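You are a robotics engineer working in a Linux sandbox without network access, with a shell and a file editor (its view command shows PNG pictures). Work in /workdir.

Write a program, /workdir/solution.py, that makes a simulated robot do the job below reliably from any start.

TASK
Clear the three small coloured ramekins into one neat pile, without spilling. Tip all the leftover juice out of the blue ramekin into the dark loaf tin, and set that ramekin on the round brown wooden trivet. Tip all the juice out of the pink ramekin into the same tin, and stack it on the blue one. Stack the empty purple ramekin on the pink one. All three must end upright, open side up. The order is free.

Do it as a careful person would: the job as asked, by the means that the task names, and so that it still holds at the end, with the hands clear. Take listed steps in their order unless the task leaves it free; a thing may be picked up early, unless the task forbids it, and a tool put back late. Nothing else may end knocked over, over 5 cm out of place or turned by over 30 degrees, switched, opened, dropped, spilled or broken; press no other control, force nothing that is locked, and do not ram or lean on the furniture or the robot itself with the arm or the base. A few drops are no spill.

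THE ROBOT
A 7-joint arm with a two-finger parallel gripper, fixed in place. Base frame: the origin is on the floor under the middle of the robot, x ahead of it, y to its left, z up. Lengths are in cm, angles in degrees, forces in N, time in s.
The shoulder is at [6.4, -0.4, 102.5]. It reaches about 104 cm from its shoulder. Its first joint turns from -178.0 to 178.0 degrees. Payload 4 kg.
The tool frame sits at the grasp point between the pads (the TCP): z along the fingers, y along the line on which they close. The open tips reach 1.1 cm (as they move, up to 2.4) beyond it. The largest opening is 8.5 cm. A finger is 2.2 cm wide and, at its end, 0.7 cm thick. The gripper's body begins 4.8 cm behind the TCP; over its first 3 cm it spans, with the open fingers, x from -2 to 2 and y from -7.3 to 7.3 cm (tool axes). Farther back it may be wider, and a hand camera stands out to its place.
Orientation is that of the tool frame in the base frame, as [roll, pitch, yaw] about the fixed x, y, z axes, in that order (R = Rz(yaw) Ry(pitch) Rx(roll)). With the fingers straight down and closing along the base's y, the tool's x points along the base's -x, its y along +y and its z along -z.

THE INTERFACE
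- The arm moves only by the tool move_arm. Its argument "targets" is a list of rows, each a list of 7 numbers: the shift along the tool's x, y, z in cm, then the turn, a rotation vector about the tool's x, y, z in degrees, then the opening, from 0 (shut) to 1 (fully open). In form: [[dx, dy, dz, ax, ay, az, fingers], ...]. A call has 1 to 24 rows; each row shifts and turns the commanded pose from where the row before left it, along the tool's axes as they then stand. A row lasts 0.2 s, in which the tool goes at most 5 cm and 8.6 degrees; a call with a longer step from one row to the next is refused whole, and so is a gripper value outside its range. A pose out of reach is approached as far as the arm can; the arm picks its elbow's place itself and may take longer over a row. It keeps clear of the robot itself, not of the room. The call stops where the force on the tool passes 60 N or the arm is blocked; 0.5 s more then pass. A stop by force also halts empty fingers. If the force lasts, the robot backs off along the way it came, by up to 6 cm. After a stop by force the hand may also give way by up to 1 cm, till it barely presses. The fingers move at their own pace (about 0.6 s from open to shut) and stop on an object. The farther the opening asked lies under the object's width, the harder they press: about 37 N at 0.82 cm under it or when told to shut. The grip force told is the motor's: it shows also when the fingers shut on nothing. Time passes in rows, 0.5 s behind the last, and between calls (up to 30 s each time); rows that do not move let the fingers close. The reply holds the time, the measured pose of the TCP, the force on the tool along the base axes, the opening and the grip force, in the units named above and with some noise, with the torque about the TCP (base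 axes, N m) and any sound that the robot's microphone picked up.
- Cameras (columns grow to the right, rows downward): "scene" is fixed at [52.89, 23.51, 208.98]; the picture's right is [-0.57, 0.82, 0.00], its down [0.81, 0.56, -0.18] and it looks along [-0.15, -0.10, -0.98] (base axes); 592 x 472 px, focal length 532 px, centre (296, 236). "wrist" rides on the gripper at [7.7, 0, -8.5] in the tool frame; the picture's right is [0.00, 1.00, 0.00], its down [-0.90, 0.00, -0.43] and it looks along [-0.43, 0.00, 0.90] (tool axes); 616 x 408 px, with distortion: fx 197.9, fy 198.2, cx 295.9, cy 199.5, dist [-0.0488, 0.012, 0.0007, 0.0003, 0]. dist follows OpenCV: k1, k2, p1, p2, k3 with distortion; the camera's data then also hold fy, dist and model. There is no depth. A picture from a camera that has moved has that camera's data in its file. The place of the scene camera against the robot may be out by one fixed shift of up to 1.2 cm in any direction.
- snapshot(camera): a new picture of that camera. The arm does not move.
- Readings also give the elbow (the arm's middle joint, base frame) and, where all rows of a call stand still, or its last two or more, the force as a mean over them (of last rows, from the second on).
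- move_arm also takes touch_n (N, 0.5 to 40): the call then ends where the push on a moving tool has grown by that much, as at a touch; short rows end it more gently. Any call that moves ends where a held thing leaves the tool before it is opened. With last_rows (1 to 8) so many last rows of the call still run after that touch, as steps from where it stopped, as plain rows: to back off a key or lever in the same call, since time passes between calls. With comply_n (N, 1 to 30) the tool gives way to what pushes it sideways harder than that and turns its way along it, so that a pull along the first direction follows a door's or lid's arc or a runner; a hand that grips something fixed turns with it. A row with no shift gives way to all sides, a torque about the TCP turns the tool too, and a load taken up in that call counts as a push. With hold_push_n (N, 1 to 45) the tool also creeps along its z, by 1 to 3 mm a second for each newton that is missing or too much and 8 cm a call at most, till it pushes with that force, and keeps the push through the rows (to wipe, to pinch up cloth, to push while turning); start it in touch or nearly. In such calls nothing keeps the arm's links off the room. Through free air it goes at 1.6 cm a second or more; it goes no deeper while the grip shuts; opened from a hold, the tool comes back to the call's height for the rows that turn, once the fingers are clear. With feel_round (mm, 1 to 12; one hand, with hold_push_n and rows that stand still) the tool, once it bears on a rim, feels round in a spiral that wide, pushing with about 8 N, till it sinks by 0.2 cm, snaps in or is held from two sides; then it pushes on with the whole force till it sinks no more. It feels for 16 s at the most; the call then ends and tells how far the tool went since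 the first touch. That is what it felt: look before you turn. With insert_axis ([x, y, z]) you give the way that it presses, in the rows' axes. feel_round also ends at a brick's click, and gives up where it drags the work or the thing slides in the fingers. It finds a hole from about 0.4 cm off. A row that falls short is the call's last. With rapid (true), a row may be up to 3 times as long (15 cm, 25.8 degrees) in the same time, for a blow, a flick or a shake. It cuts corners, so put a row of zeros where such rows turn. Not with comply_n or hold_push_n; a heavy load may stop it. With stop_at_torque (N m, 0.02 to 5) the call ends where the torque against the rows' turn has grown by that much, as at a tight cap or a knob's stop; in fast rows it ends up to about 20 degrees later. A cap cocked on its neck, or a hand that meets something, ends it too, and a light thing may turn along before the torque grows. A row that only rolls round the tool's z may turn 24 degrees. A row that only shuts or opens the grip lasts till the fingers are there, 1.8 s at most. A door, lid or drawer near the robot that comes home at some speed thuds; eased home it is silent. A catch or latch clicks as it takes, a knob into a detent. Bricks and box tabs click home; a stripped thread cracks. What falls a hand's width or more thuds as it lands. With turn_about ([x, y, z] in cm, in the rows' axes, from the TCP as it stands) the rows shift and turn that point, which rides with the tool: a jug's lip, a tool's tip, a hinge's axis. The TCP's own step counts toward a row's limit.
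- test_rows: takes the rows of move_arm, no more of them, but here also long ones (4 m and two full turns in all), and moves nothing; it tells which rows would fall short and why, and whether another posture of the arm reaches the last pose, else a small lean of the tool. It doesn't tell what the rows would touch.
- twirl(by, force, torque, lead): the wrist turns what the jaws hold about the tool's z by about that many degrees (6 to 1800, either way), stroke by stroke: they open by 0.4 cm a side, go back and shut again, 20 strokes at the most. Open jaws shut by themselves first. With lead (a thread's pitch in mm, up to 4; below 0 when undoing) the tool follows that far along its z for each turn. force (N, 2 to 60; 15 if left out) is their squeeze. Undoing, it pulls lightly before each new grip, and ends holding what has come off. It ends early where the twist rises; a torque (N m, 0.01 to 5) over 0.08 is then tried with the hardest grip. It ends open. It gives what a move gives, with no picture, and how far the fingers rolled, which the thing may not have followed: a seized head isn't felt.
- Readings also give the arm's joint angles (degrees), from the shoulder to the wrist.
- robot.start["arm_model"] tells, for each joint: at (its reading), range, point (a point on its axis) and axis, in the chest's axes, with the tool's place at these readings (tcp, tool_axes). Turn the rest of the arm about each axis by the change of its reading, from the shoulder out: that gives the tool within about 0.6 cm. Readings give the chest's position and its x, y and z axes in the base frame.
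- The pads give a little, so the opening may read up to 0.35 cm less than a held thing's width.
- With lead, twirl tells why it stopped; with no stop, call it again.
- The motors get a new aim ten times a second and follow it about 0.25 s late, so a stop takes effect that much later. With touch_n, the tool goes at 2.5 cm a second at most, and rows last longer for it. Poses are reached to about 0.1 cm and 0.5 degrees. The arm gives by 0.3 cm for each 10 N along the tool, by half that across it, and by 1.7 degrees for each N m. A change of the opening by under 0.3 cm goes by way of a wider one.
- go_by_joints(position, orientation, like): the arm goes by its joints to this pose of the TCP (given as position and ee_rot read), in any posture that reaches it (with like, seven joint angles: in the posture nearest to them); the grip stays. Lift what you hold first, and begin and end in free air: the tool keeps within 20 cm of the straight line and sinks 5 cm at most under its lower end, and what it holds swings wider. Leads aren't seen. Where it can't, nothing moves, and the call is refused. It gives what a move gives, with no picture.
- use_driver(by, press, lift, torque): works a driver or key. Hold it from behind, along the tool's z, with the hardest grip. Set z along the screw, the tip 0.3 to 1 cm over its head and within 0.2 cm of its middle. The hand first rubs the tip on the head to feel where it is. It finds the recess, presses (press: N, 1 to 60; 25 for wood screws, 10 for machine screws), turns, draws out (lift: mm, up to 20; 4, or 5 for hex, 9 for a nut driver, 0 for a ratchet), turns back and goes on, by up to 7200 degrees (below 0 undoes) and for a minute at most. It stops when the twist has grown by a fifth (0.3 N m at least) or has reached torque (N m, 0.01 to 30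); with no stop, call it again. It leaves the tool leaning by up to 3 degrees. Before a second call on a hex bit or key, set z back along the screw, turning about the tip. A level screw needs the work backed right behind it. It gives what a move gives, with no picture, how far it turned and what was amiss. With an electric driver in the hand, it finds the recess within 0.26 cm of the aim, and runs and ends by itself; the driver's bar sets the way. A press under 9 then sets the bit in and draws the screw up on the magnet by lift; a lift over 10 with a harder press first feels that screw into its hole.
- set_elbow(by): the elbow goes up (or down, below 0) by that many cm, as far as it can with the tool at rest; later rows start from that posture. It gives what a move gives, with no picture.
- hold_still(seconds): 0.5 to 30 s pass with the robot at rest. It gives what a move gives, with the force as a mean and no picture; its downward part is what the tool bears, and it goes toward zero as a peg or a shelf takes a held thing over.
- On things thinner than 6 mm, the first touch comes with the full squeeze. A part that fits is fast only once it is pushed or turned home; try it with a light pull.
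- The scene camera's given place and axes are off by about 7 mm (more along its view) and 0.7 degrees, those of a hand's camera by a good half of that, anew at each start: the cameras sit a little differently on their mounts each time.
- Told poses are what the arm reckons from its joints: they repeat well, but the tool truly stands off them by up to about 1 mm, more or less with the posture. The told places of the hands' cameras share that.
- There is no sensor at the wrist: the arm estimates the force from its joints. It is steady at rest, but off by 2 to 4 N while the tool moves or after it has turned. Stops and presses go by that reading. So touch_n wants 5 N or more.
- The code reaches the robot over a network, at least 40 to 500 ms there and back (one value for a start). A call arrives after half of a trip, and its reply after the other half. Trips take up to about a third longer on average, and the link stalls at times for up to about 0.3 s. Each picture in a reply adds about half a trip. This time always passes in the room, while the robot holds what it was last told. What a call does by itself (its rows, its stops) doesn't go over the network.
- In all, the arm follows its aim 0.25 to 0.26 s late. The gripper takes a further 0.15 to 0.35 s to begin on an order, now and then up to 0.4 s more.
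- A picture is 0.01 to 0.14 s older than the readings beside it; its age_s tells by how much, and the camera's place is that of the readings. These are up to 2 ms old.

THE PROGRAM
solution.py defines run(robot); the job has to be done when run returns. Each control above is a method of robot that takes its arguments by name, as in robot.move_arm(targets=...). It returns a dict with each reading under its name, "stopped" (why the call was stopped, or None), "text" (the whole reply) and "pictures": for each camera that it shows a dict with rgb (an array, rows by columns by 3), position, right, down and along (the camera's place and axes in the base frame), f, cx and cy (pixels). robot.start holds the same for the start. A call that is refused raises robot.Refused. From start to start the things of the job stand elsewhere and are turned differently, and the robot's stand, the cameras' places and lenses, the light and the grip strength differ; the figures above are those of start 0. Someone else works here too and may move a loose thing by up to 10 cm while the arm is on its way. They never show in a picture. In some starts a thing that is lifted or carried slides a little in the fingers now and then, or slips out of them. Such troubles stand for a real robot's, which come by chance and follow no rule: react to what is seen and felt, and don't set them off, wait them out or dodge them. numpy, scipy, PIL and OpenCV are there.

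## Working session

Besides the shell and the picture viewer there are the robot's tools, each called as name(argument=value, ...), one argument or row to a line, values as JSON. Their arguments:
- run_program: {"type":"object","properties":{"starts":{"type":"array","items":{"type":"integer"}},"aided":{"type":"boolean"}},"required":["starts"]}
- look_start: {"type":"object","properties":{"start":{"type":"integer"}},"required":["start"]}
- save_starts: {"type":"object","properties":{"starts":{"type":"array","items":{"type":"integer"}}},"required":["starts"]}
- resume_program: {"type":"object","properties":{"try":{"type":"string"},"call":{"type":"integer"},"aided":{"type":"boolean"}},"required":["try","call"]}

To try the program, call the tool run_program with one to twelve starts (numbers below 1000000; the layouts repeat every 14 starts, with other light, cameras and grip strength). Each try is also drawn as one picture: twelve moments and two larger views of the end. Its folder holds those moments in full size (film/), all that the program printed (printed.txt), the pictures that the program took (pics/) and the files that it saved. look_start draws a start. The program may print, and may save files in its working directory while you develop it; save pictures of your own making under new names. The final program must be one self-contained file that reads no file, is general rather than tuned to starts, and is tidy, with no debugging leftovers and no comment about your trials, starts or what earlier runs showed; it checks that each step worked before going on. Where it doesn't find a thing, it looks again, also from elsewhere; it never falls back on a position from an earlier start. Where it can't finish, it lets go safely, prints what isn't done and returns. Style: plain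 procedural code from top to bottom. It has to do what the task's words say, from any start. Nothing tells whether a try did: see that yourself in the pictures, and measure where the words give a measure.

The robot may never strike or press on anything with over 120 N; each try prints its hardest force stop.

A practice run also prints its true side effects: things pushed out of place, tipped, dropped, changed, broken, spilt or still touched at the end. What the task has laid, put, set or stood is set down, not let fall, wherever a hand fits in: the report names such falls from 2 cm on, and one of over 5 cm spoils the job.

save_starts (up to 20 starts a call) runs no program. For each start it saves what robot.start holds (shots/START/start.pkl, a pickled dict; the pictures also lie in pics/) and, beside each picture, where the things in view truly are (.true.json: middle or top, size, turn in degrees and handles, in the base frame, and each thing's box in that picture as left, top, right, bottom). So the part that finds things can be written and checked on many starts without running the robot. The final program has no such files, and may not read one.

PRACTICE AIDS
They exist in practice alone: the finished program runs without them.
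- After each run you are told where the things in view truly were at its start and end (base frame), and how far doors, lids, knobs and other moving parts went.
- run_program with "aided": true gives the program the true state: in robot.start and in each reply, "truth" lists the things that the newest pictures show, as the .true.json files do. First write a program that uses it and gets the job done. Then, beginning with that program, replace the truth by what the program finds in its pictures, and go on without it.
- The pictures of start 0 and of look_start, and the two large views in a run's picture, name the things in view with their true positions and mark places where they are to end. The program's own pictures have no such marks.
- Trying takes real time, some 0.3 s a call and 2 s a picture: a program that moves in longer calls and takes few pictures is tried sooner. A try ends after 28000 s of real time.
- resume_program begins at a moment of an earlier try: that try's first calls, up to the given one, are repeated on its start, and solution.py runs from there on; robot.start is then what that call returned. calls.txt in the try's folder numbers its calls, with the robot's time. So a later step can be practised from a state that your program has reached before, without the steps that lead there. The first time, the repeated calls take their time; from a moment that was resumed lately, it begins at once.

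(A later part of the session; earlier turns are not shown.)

View /workdir/pics/m_scene0.png

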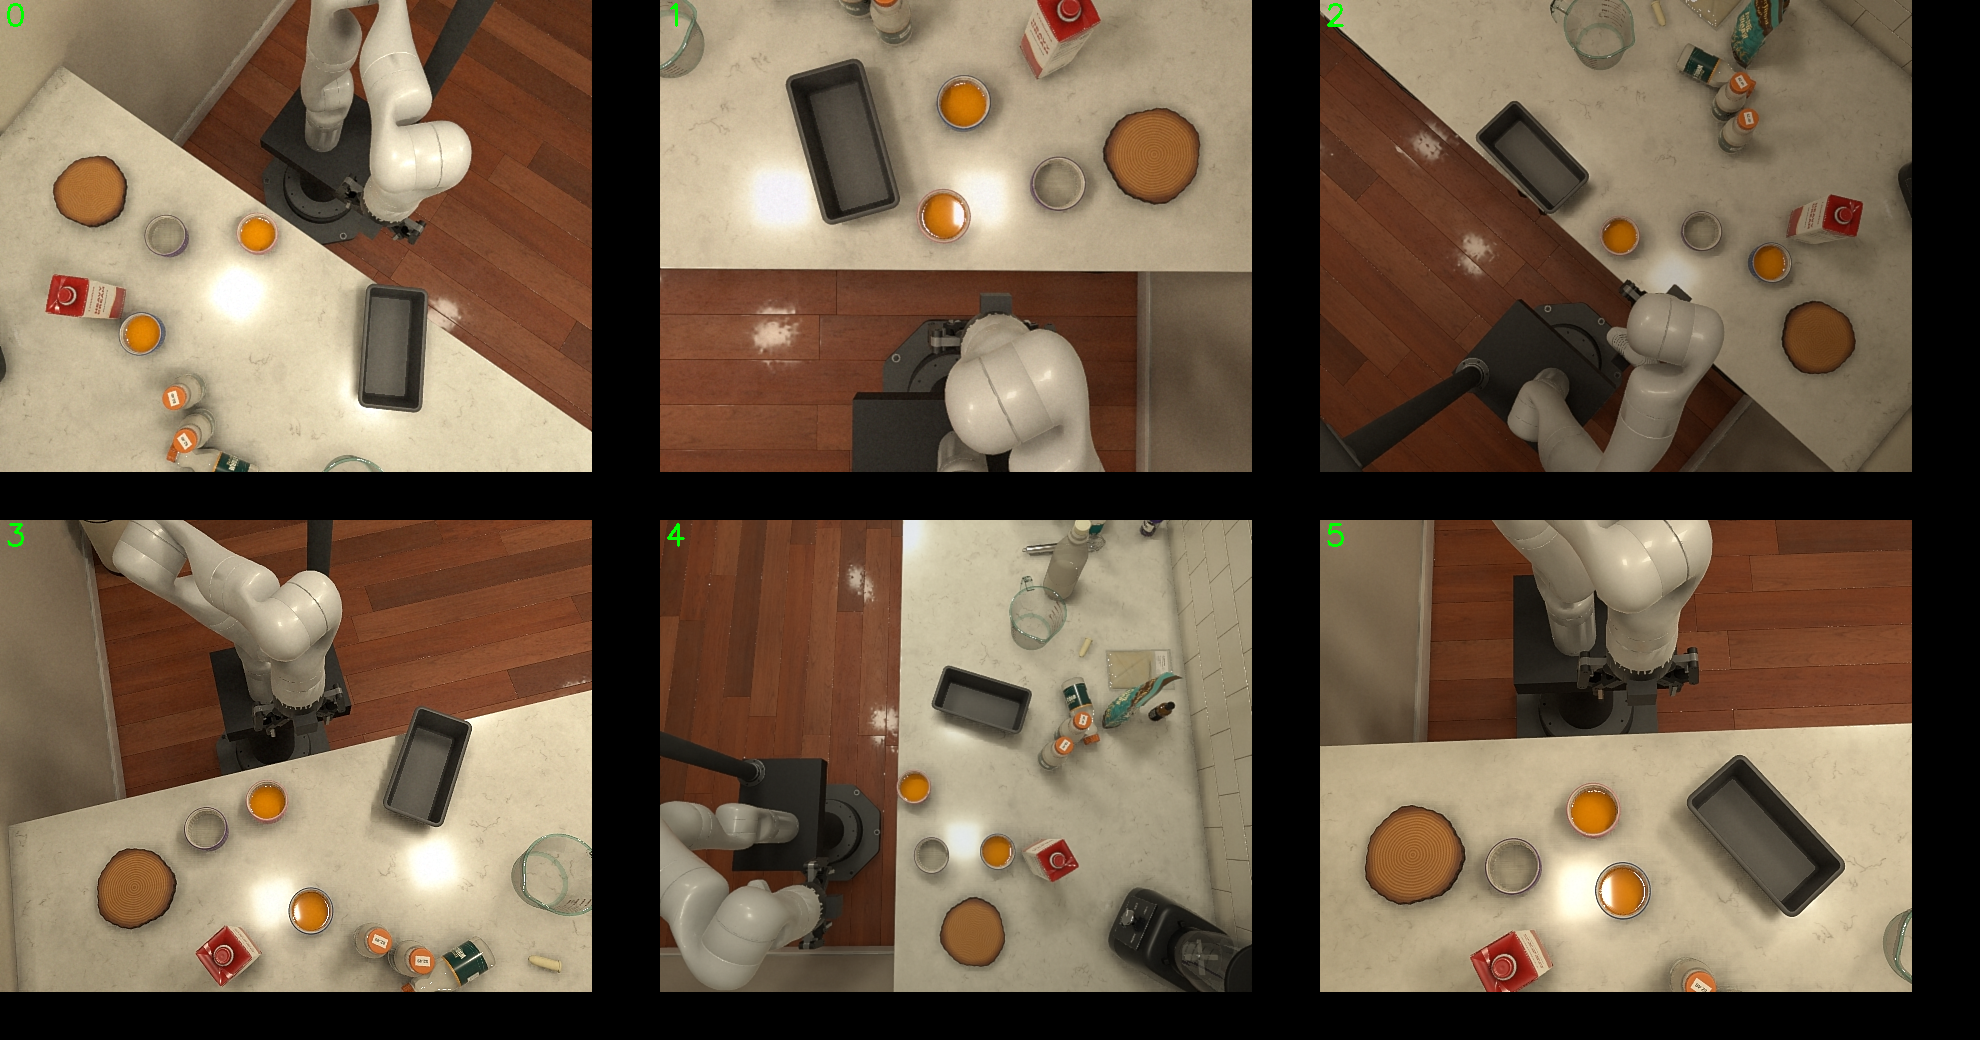

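View /workdir/pics/m_scene1.png

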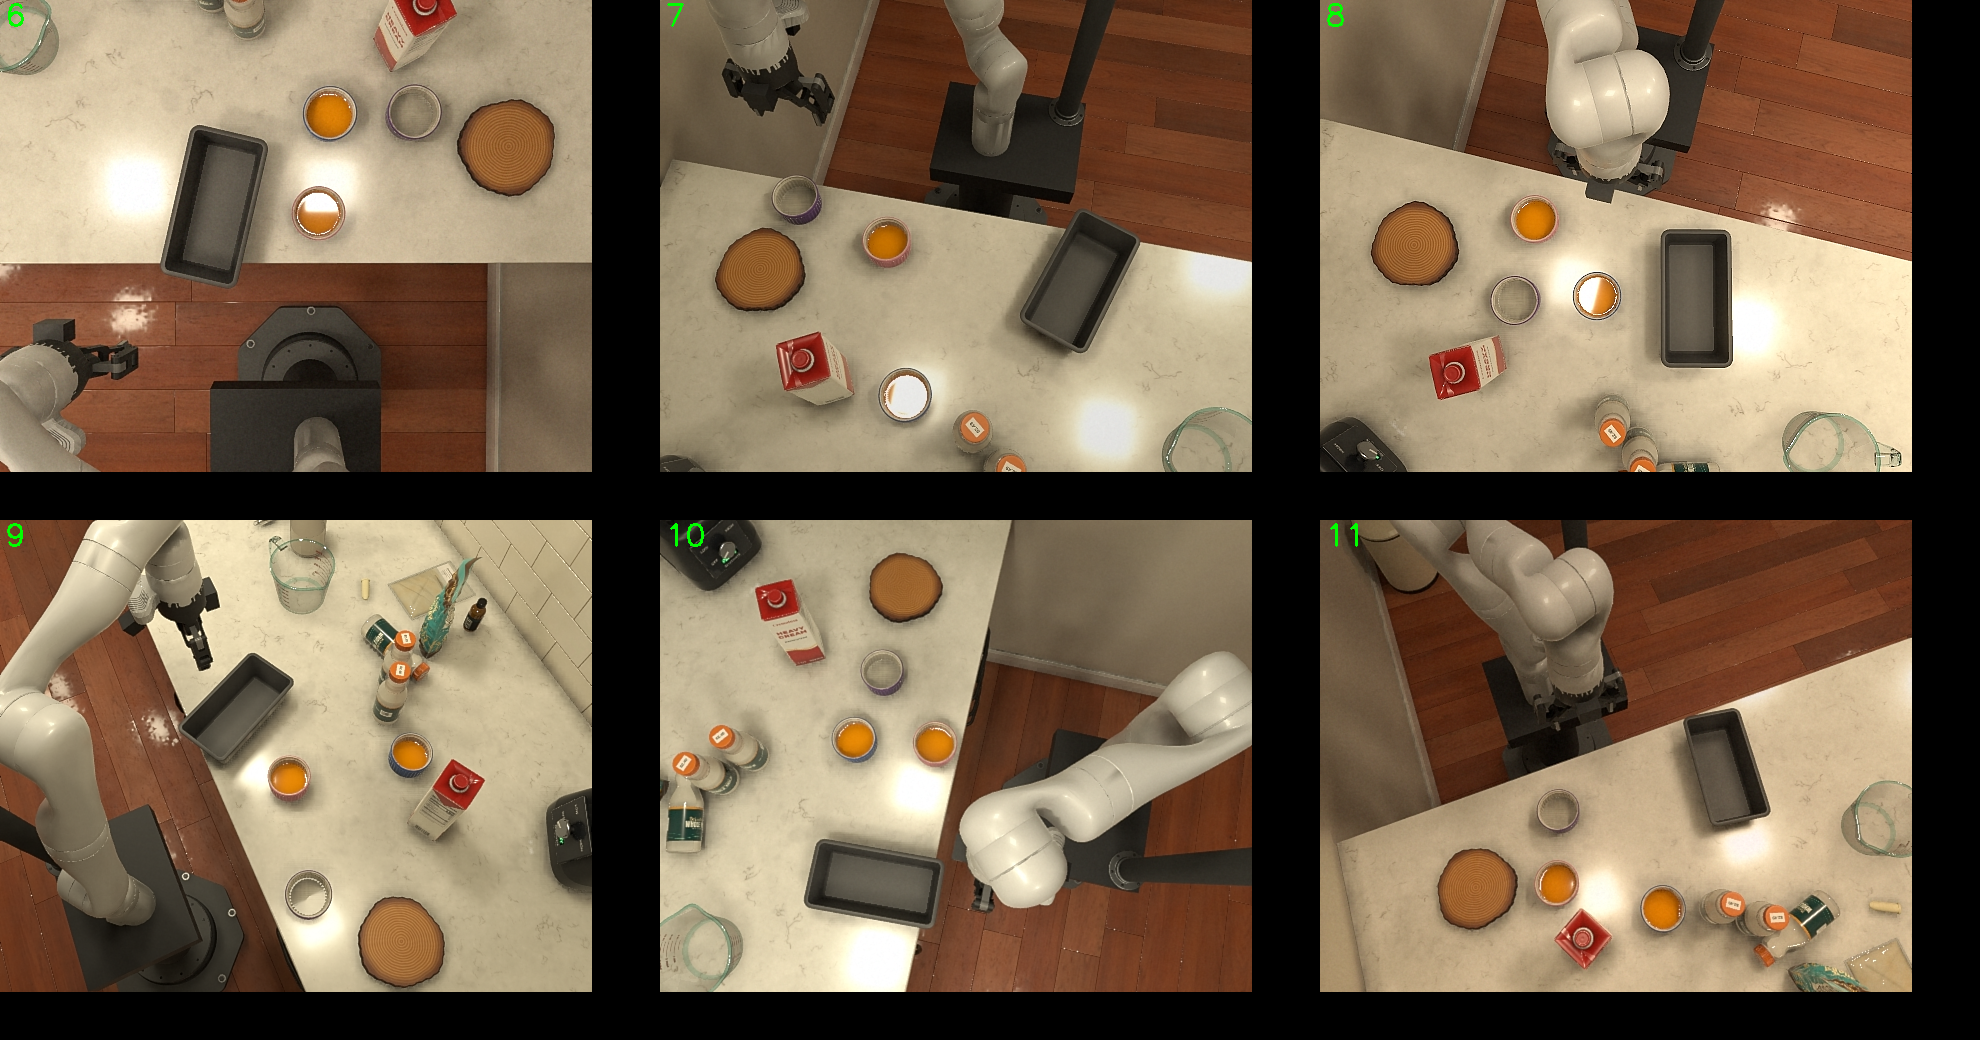

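View /workdir/pics/m_wrist0.png

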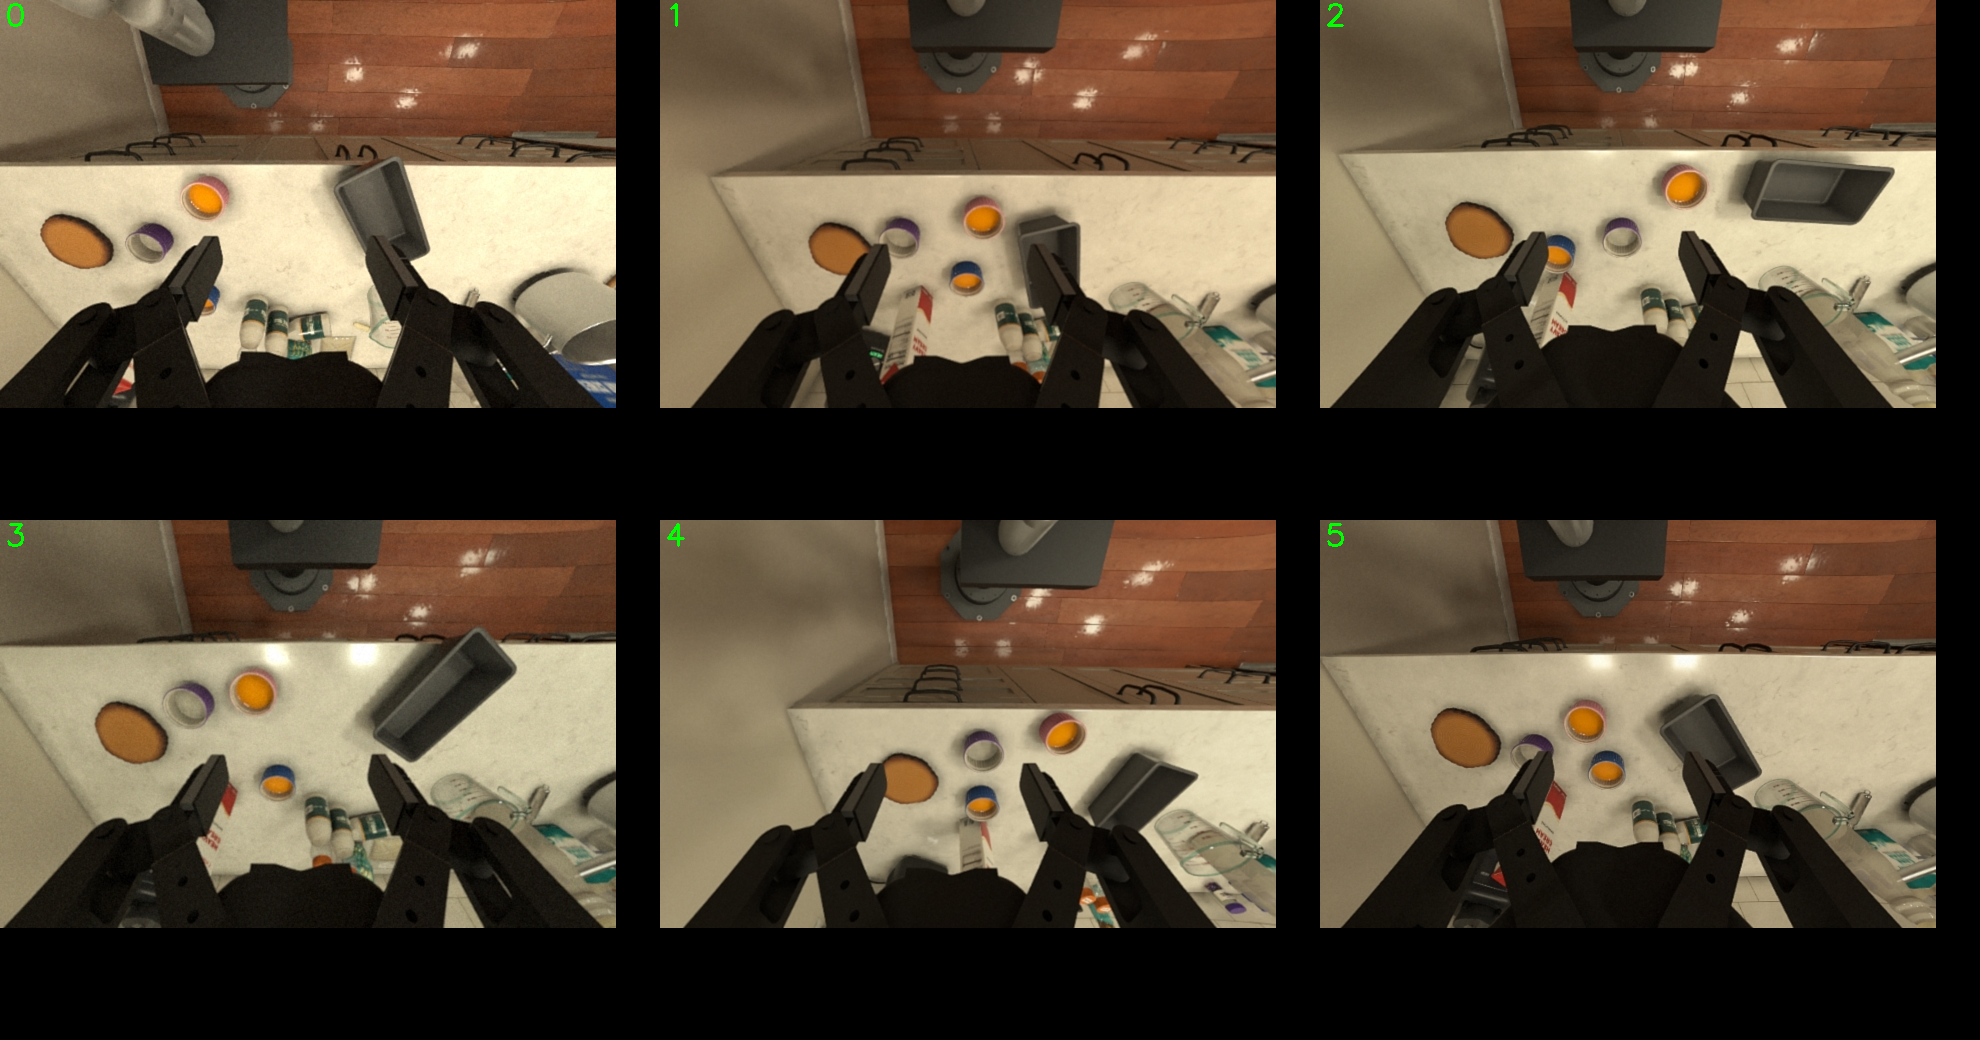

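```bash
cd /workdir; python3 -c "
import pickle,json
import numpy as np, cv2
rows=[]
for i in [1,5,7,9,13]:
    s=pickle.load(open(f'shots/{i}/start.pkl','rb'))
    ims=[]
    for cam in ['scene','wrist']:
        t=json.load(open(f'shots/{i}/pics/000_{cam}.true.json'))
        im=s['pictures'][cam]['rgb'][:,:,::-1]
        n=0
        for th in t['things']:
            if th['name']=='ramekin':
                l,tp,r,b=th['box']; cx,cy=(l+r)/2,(tp+b)/2
                c=cv2.getRectSubPix(np.ascontiguousarray(im),(70,70),(cx,cy))
                ims.append(cv2.resize(c,(280,280),interpolation=cv2.INTER_CUBIC)); n+=1
        for k in range(3-n): ims.append(np.zeros((280,280,3),np.uint8))
    rows.append(np.hstack(ims))
cv2.imwrite('pics/z.png',np.vstack(rows))
"
```

```text
(no output)
```

View /workdir/pics/z.png

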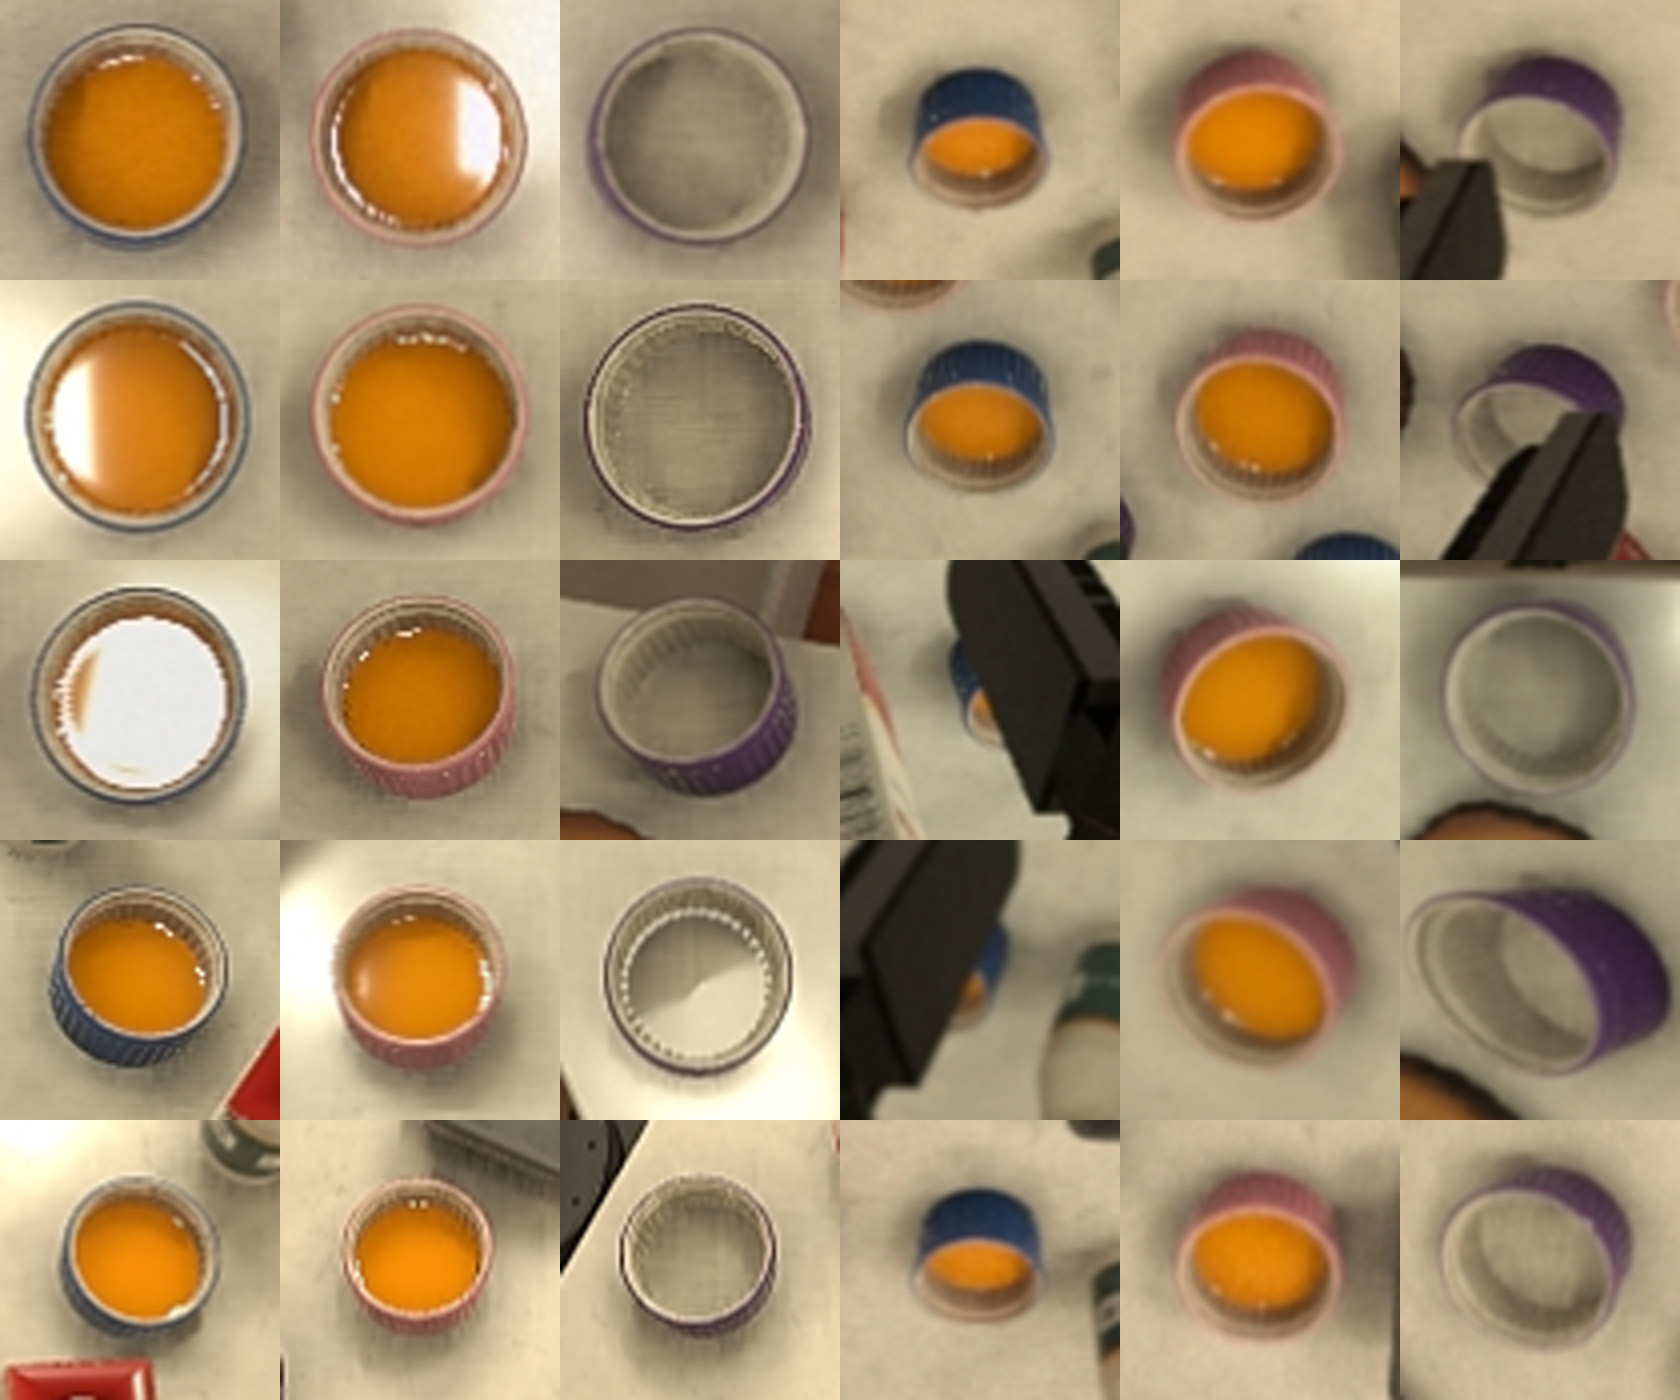

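```bash
mkdir -p /workdir/dev; cd /workdir; cat > dev/base.py <<'EOF'
import numpy as np, pickle
from scipy.spatial.transform import Rotation as Rot
LOG=[]
def pose(r):
    return np.array(r['position'],float), Rot.from_euler('xyz',r['ee_rot'],degrees=True).as_matrix()
def rot(axis,deg):
    a=np.array(axis,float); return Rot.from_rotvec(a/np.linalg.norm(a)*np.radians(deg)).as_matrix()
def down(yaw):
    # tool x points at heading yaw
    return rot([0,0,1],yaw)@np.diag([1.,-1,-1])
def rows_of(ps,g):
    out=[]
    for (p0,R0),(p1,R1) in zip(ps[:-1],ps[1:]):
        out.append([*map(float,R0.T@(p1-p0)),*map(float,Rot.from_matrix(R0.T@R1).as_rotvec(degrees=True)),float(g)])
    return out
class A:
    def __init__(s,robot):
        s.robot=robot; s.r=robot.start; s.g=1.0
    def call(s,rows,**k):
        for i in range(0,len(rows),24):
            s.r=s.robot.move_arm(targets=rows[i:i+24],**k)
            if s.r['stopped']: print('STOP',s.r['stopped']); break
        return s.r
    def go(s,p,R,v=3.5,w=7,**k):
        p0,R0=pose(s.r); p=np.array(p,float)
        rv=Rot.from_matrix(R0.T@R).as_rotvec()
        n=int(np.ceil(max(np.linalg.norm(p-p0)/v*1.3,np.degrees(np.linalg.norm(rv))/w*1.3,1)))
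        t=np.linspace(0,1,n+1); t=0.4*t+0.6*(3*t*t-2*t**3)
        ps=[(p0+(p-p0)*u,R0@Rot.from_rotvec(rv*u).as_matrix()) for u in t]
        s.call(rows_of(ps,s.g),**k)
        p1,R1=pose(s.r)
        print('go',np.round(p,2),'err',np.round(p1-p,2),round(np.degrees(Rot.from_matrix(R1.T@R).magnitude()),2),'F',s.r['wrist_force'],s.r['wrist_torque'],'op',s.r['opening'],s.r['grip_force'],s.r['joint angles'],'t',s.r['time'])
        return s.r
    def grip(s,g):
        s.g=g; s.call([[0,0,0,0,0,0,g]]*2); print('grip',g,s.r['opening'],s.r['grip_force'],s.r['wrist_force'],s.r['position'])
    def snap(s,cam,tag=''):
        r=s.robot.snapshot(camera=cam)
        LOG.append((tag,cam,r,dict(s.r,pictures=None)))
        pickle.dump(LOG,open('log.pkl','wb'))
        return r
EOF
cat > dev/e1.py <<'EOF'
def run(robot):
    a=A(robot)
    T=robot.start['truth']; print(T)
    c=np.array([60.4,7.6,95.6])
    print(robot.snapshot(camera='wrist').keys())
    r=a.go([45,5,115],down(180)); print(r.keys(), r['pictures'].keys(), r['text'])
    a.snap('wrist','over')
    a.go([57,5,106],down(180)); a.snap('wrist','over2')
    a.g=0.3
    a.go([57,5,106],down(180)); a.grip(0.3); a.snap('wrist','g03')
    a.grip(0.0); a.snap('wrist','g0'); a.snap('scene','g0')
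    a.grip(1.0)
    # side look
    R=rot([0,1,0],-35)@down(180)
    a.go([42,3.3,104],R); a.snap('wrist','side'); a.snap('scene','side')
    a.go([50,7.6,106],down(180)); a.grip(0.3)
    a.go(c+[0,-4.2,6],down(180)); a.snap('wrist','pre')
    a.go(c+[0,-4.2,0.6],down(180),v=1.5); a.snap('wrist','in')
    a.grip(0); r=a.snap('wrist','held'); print(r.get('truth'))
    a.go(c+[0,-4.2,8],down(180),v=1.5); r=a.snap('wrist','lifted'); print(r.get('truth'))
    print(robot.hold_still(seconds=1)['text'])
    a.snap('scene','lifted')
    a.go(c+[0,-4.2,0],down(180),v=0.5,touch_n=6); print(a.r['text'])
    a.grip(0.3)
    a.go(c+[0,-4.2,10],down(180),v=1.5)
EOF
cat dev/base.py dev/e1.py > solution.py
```

```text
(no output)
```

run_program(
  starts=[5],
  aided=true,
)

```text
start 5: the program ran to its end; ended at 40 s after 30 calls; force stops 0; side effects: none; picture: runs/002_start5/film.png
truly, at the start (base frame, cm): ramekin middle [60.4, 7.6, 93.3], turned 60.0 degrees; loaf tin middle [52.5, 30.7, 94.5], turned 39.0 degrees; wood slice trivet top [53.0, -27.0, 92.8], turned -90.0 degrees; ramekin middle [47.1, 3.3, 93.3], turned -107.0 degrees; ramekin middle [55.8, -10.0, 93.3], turned -115.0 degrees; lid middle [70.3, -8.5, 114.1], turned -152.0 degrees; orange bottle cap middle [74.3, 17.3, 108.5], turned 178.0 degrees; cream carton middle [70.3, -8.5, 102.6], turned -152.0 degrees
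truly, at the end (base frame, cm): ramekin middle [60.4, 7.3, 93.3], turned 62.0 degrees; loaf tin middle [52.5, 30.7, 94.5], turned 39.0 degrees; wood slice trivet top [53.0, -27.0, 92.8], turned -90.0 degrees; ramekin middle [47.1, 3.3, 93.3], turned -107.0 degrees; ramekin middle [55.8, -10.0, 93.3], turned -115.0 degrees; cream carton middle [70.3, -8.5, 102.6], turned -152.0 degrees; lid middle [70.3, -8.5, 114.1], turned -152.0 degrees; orange bottle cap middle [74.3, 17.3, 108.5], turned 178.0 degrees; small milk bottle middle [74.3, 17.3, 100.0], turned 178.0 degrees; small milk bottle middle [79.0, 23.3, 100.0], turned -128.0 degrees; wood slice trivet middle [53.0, -27.0, 91.9], turned -90.0 degrees; small milk bottle middle [83.7, 30.3, 94.1], turned -165.0 degrees
: 0, 'foot_top_z': [91.0, 95.6]}, {'name': 'cream carton', 'centre': [70.3, -8.5, 102.6], 'size': [6.9, 6.9, 23.3], 'yaw': -152.0, 'tilt': 0, 'foot_top_z': [91.0, 114.3]}, {'name': 'lid', 'centre': [70.3, -8.5, 114.1], 'size': [2.7, 2.7, 1.1], 'yaw': -152.0, 'tilt': 0, 'foot_top_z': [113.5, 114.6]}, {'name': 'small milk bottle', 'centre': [74.3, 17.3, 100.0], 'size': [6.3, 6.2, 18.0], 'yaw': 178.0, 'tilt': 0, 'foot_top_z': [91.0, 109.0]}, {'name': 'orange bottle cap', 'centre': [74.3, 17.3, 108.5], 'size': [4.1, 4.1, 1.8], 'yaw': 178.0, 'tilt': 0, 'foot_top_z': [107.6, 109.4]}, {'name': 'small milk bottle', 'centre': [79.0, 23.3, 100.0], 'size': [6.3, 6.2, 18.0], 'yaw': -128.0, 'tilt': 0, 'foot_top_z': [91.0, 109.0]}, {'name': 'wood slice trivet', 'centre': [53.0, -27.0, 91.9], 'size': [16.2, 16.2, 1.8], 'yaw': -90.0, 'tilt': 0, 'foot_top_z': [91.0, 92.8]}, {'name': 'small milk bottle', 'centre': [83.7, 30.3, 94.1], 'size': [6.3, 6.2, 18.0], 'yaw': -165.0, 'tilt': 90, 'foot_top_z': [90.3, 97.8]}]
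time: 30.6
position: [60.44, 3.43, 103.35]
ee_rot: [-179.1, 0.0, 179.9]
wrist_force: [-0.8, -0.8, -2.8]
mean force: [-0.66, -0.67, -2.72]
wrist_torque: [0.24, -0.07, -0.11]
opening: 0.68
grip_force: 39.9
joint angles: [153.6, -46.1, 112.7, 63.8, 42.5, 93.7, 150.4]
elbow: [33.38, -12.0, 132.11]
chest position: [0.0, -0.0, 102.49]
chest axes: [[1.0, 0.0, 0.0], [0.0, 1.0, 0.0], [0.0, 0.0, 1.0]]
STOP stopped in row 19: the force on the tool changed by as much as was asked; the commanded pose now lies on the row's line, as far along as the tool got
go [60.4  3.4 95.6] err [ 0.06 -0.09  1.13] 0.22 F [2.8, -0.4, -1.2] [-0.18, 0.29, -0.07] op 0.68 40.2 [150.9, -49.4, 113.4, 73.0, 44.6, 84.2, 147.1] t 35.8
time: 35.8
position: [60.46, 3.31, 96.73]
ee_rot: [180.0, 0.2, 179.9]
wrist_force: [2.8, -0.4, -1.2]
wrist_torque: [-0.18, 0.29, -0.07]
opening: 0.68
grip_force: 40.2
joint angles: [150.9, -49.4, 113.4, 73.0, 44.6, 84.2, 147.1]
elbow: [34.32, -14.1, 130.31]
joints allow a turn about the tool's z of: [350.0, -40.0]
chest position: [0.0, -0.0, 102.49]
chest axes: [[1.0, 0.0, 0.0], [0.0, 1.0, 0.0], [0.0, 0.0, 1.0]]
stopped in row 19: the force on the tool changed by as much as was asked; the commanded pose now lies on the row's line, as far along as the tool got
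grip 0.3 2.52 0.1 [2.5, -0.4, 0.1] [60.45, 3.33, 96.74]
go [ 60.4   3.4 105.6] err [-0.01  0.09 -0.01] 0.46 F [0.8, 0.3, -0.3] [-0.05, -0.03, -0.09] op 2.52 0.0 [153.9, -45.7, 111.5, 60.0, 42.0, 97.1, 152.1] t 39.6
```

```bash
cd /workdir; ls -R runs/002_start5 | head -70; cut -c1-260 runs/002_start5/printed.txt | head -50; cat runs/002_start5/calls.txt | cut -c1-150 | head -40
```

```text
runs/002_start5:
calls.txt
film
film.png
log.pkl
pics
printed.txt
solution.py

runs/002_start5/film:
00_0s.png
01_6s.png
02_6s.png
03_10s.png
04_15s.png
05_21s.png
06_21s.png
07_28s.png
08_31s.png
09_37s.png
10_37s.png
11_40s.png

runs/002_start5/pics:
000_scene.json
000_scene.png
000_wrist.json
000_wrist.png
001_wrist.json
001_wrist.png
003_wrist.json
003_wrist.png
005_wrist.json
005_wrist.png
009_wrist.json
009_wrist.png
011_wrist.json
011_wrist.png
012_scene.json
012_scene.png
015_wrist.json
015_wrist.png
016_scene.json
016_scene.png
021_wrist.json
021_wrist.png
023_wrist.json
023_wrist.png
025_wrist.json
025_wrist.png
028_wrist.json
028_wrist.png
030_scene.json
030_scene.png
[{'name': 'ramekin', 'centre': [60.4, 7.6, 93.3], 'size': [9.0, 8.8, 4.6], 'yaw': 60.0, 'tilt': 0, 'foot_top_z': [91.0, 95.6]}, {'name': 'loaf tin', 'centre': [52.5, 30.7, 94.5], 'size': [25.0, 13.0, 7.0], 'yaw': 39.0, 'tilt': 0, 'foot_top_z': [91.0, 98.0]}, {
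dict_keys(['stopped', 'text', 'taken', 'truth', 'pictures'])
go [ 45.   5. 115.] err [-0.01  0.05 -0.04] 0.2 F [-0.6, 0.5, -0.2] [0.1, -0.2, -0.11] op 8.52 0.0 [133.7, -26.2, 95.7, 76.7, 26.4, 99.6, 147.3] t 2.2
dict_keys(['stopped', 'text', 'time', 'position', 'ee_rot', 'wrist_force', 'wrist_torque', 'opening', 'grip_force', 'joint angles', 'elbow', "joints allow a turn about the tool's z of", 'chest position', 'chest axes', 'truth', 'pictures']) dict_keys([]) time: 
position: [44.99, 5.05, 114.96]
ee_rot: [-180.0, -0.2, -180.0]
wrist_force: [-0.6, 0.5, -0.2]
wrist_torque: [0.1, -0.2, -0.11]
opening: 8.52
grip_force: 0.0
joint angles: [133.7, -26.2, 95.7, 76.7, 26.4, 99.6, 147.3]
elbow: [19.31, -12.19, 140.49]
joints allow a turn about the tool's z of: [350.0, -50.0]
chest position: [0.0, -0.0, 102.49]
chest axes: [[1.0, 0.0, 0.0], [0.0, 1.0, 0.0], [0.0, 0.0, 1.0]]
go [ 57.   5. 106.] err [ 0.05 -0.01  0.02] 0.14 F [1.3, 0.1, -0.5] [0.23, 0.22, -0.22] op 8.52 0.1 [150.7, -42.6, 107.7, 67.8, 40.3, 95.0, 146.9] t 4.5
go [ 57.   5. 106.] err [ 0.02 -0.03  0.04] 0.14 F [1.8, -0.1, -0.6] [0.26, 0.28, -0.34] op 2.52 0.0 [150.5, -42.5, 107.6, 68.1, 40.3, 94.8, 146.8] t 6.4
grip 0.3 2.52 0.1 [1.7, -0.1, -0.5] [57.02, 4.97, 106.04]
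grip 0.0 0.0 28.7 [1.8, -0.1, -0.7] [57.02, 4.97, 106.04]
grip 1.0 8.52 0.1 [2.0, 0.0, -0.5] [57.02, 4.97, 106.04]
go [ 42.    3.3 104. ] err [-0.07 -0.07 -0.09] 0.27 F [0.6, -0.1, 0.1] [0.32, 0.0, -0.13] op 8.52 0.1 [79.9, -25.7, 46.0, 131.3, 53.2, 46.9, 117.0] t 14.3
go [ 50.    7.6 106. ] err [0.   0.07 0.03] 0.14 F [-0.4, 0.1, -0.8] [0.46, -0.03, -0.14] op 8.52 0.1 [144.9, -34.1, 105.1, 82.3, 32.8, 88.2, 142.0] t 17.6
grip 0.3 2.52 0.0 [0.0, 0.2, -0.8] [49.98, 7.66, 106.08]
go [ 60.4   3.4 101.6] err [ 0.04  0.04 -0.05] 0.44 F [0.0, -0.2, -0.3] [0.24, -0.09, -0.06] op 2.52 0.1 [152.1, -47.2, 112.2, 66.5, 42.5, 90.9, 150.1] t 21.2
go [60.4  3.4 96.2] err [-0.02 -0.1  -0.01] 0.37 F [-0.5, -0.7, -1.1] [0.38, -0.18, -0.08] op 2.52 0.0 [151.2, -49.6, 114.0, 73.4, 44.6, 83.8, 146.8] t 23.5
grip 0 0.72 39.9 [-0.3, -0.4, 2.2] [60.38, 3.44, 96.48]
[{'name': 'ramekin', 'centre': [60.3, 7.5, 93.4], 'size': [9.0, 8.8, 4.6], 'yaw': 62.0, 'tilt': 2, 'foot_top_z': [90.9, 95.9]}, {'name': 'loaf tin', 'centre': [52.5, 30.7, 94.5], 'size': [25.0, 13.0, 7.0], 'yaw': 39.0, 'tilt': 0, 'foot_top_z': [91.0, 98.0]}, {
go [ 60.4   3.4 103.6] err [ 0.04  0.07 -0.2 ] 0.91 F [-0.3, -0.5, -2.8] [0.36, 0.09, -0.29] op 0.68 39.6 [153.6, -46.0, 112.7, 63.8, 42.5, 93.7, 150.4] t 28.3
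[{'name': 'ramekin', 'centre': [60.4, 7.3, 100.1], 'size': [9.0, 8.8, 4.6], 'yaw': 61.0, 'tilt': 5, 'foot_top_z': [97.3, 102.9]}, {'name': 'loaf tin', 'centre': [52.5, 30.7, 94.5], 'size': [25.0, 13.0, 7.0], 'yaw': 39.0, 'tilt': 0, 'foot_top_z': [91.0, 98.0]},
time: 30.6
position: [60.44, 3.43, 103.35]
ee_rot: [-179.1, 0.0, 179.9]
wrist_force: [-0.8, -0.8, -2.8]
mean force: [-0.66, -0.67, -2.72]
wrist_torque: [0.24, -0.07, -0.11]
opening: 0.68
grip_force: 39.9
joint angles: [153.6, -46.1, 112.7, 63.8, 42.5, 93.7, 150.4]
elbow: [33.38, -12.0, 132.11]
chest position: [0.0, -0.0, 102.49]
chest axes: [[1.0, 0.0, 0.0], [0.0, 1.0, 0.0], [0.0, 0.0, 1.0]]
STOP stopped in row 19: the force on the tool changed by as much as was asked; the commanded pose now lies on the row's line, as far along as the tool got
go [60.4  3.4 95.6] err [ 0.06 -0.09  1.13] 0.22 F [2.8, -0.4, -1.2] [-0.18, 0.29, -0.07] op 0.68 40.2 [150.9, -49.4, 113.4, 73.0, 44.6, 84.2, 147.1] t 35.8
time: 35.8
position: [60.46, 3.31, 96.73]
ee_rot: [180.0, 0.2, 179.9]
wrist_force: [2.8, -0.4, -1.2]
wrist_torque: [-0.18, 0.29, -0.07]
opening: 0.68
grip_force: 40.2
1 0.3 s snapshot
2 2.2 s move_arm
3 2.5 s snapshot
4 4.5 s move_arm
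5 4.7 s snapshot
6 6.4 s move_arm
7 7.5 s move_arm
8 7.7 s snapshot
9 9.4 s move_arm
10 9.7 s snapshot
11 10.1 s snapshot
12 12.1 s move_arm
13 14.3 s move_arm
14 14.6 s snapshot
15 15.0 s snapshot
16 17.6 s move_arm
17 19.5 s move_arm
18 21.2 s move_arm
19 21.5 s snapshot
20 23.5 s move_arm
21 23.7 s snapshot
22 25.6 s move_arm
23 25.8 s snapshot
24 28.3 s move_arm
25 28.5 s snapshot
26 30.6 s hold_still
27 30.8 s snapshot
28 35.8 s move_arm
29 37.3 s move_arm
30 39.6 s move_arm
```

View /workdir/runs/002_start5/film.png

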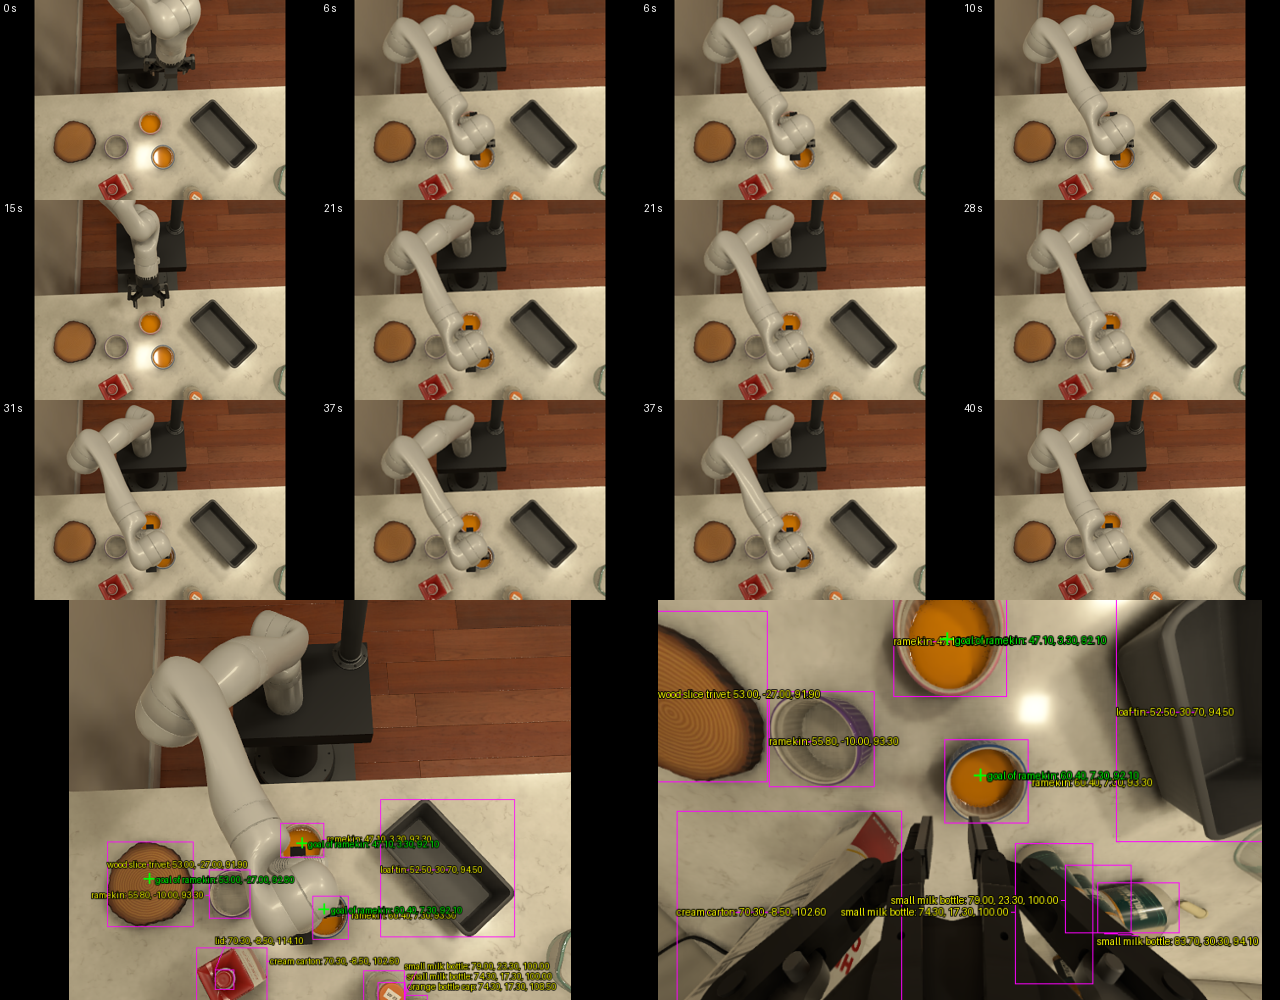

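```bash
cd /workdir; cat > dev/mont.py <<'EOF'
import sys,cv2,numpy as np
def mont(files,out,cols=3,scale=1.0,crop=None):
    ims=[]
    for f in files:
        im=cv2.imread(f) if isinstance(f,str) else f
        if crop: im=im[crop[1]:crop[3],crop[0]:crop[2]]
        im=cv2.resize(im,None,fx=scale,fy=scale,interpolation=cv2.INTER_CUBIC if scale>1 else cv2.INTER_AREA)
        if isinstance(f,str): cv2.putText(im,f.split('/')[-1][:-4],(3,14),0,0.5,(0,255,0),1)
        ims.append(im)
    h=max(i.shape[0] for i in ims); w=max(i.shape[1] for i in ims)
    rows=(len(ims)+cols-1)//cols
    M=np.zeros((h*rows,w*cols,3),np.uint8)
    for k,i in enumerate(ims): M[k//cols*h:k//cols*h+i.shape[0],k%cols*w:k%cols*w+i.shape[1]]=i
    cv2.imwrite(out,M)
if __name__=='__main__':
    mont(sys.argv[4:],sys.argv[1],int(sys.argv[2]),float(sys.argv[3]))
EOF
P=runs/002_start5/pics; python3 dev/mont.py pics/z.png 3 1 $P/011_wrist.png $P/015_wrist.png $P/016_scene.png $P/021_wrist.png $P/023_wrist.png $P/028_wrist.png
```

```text
(no output)
```

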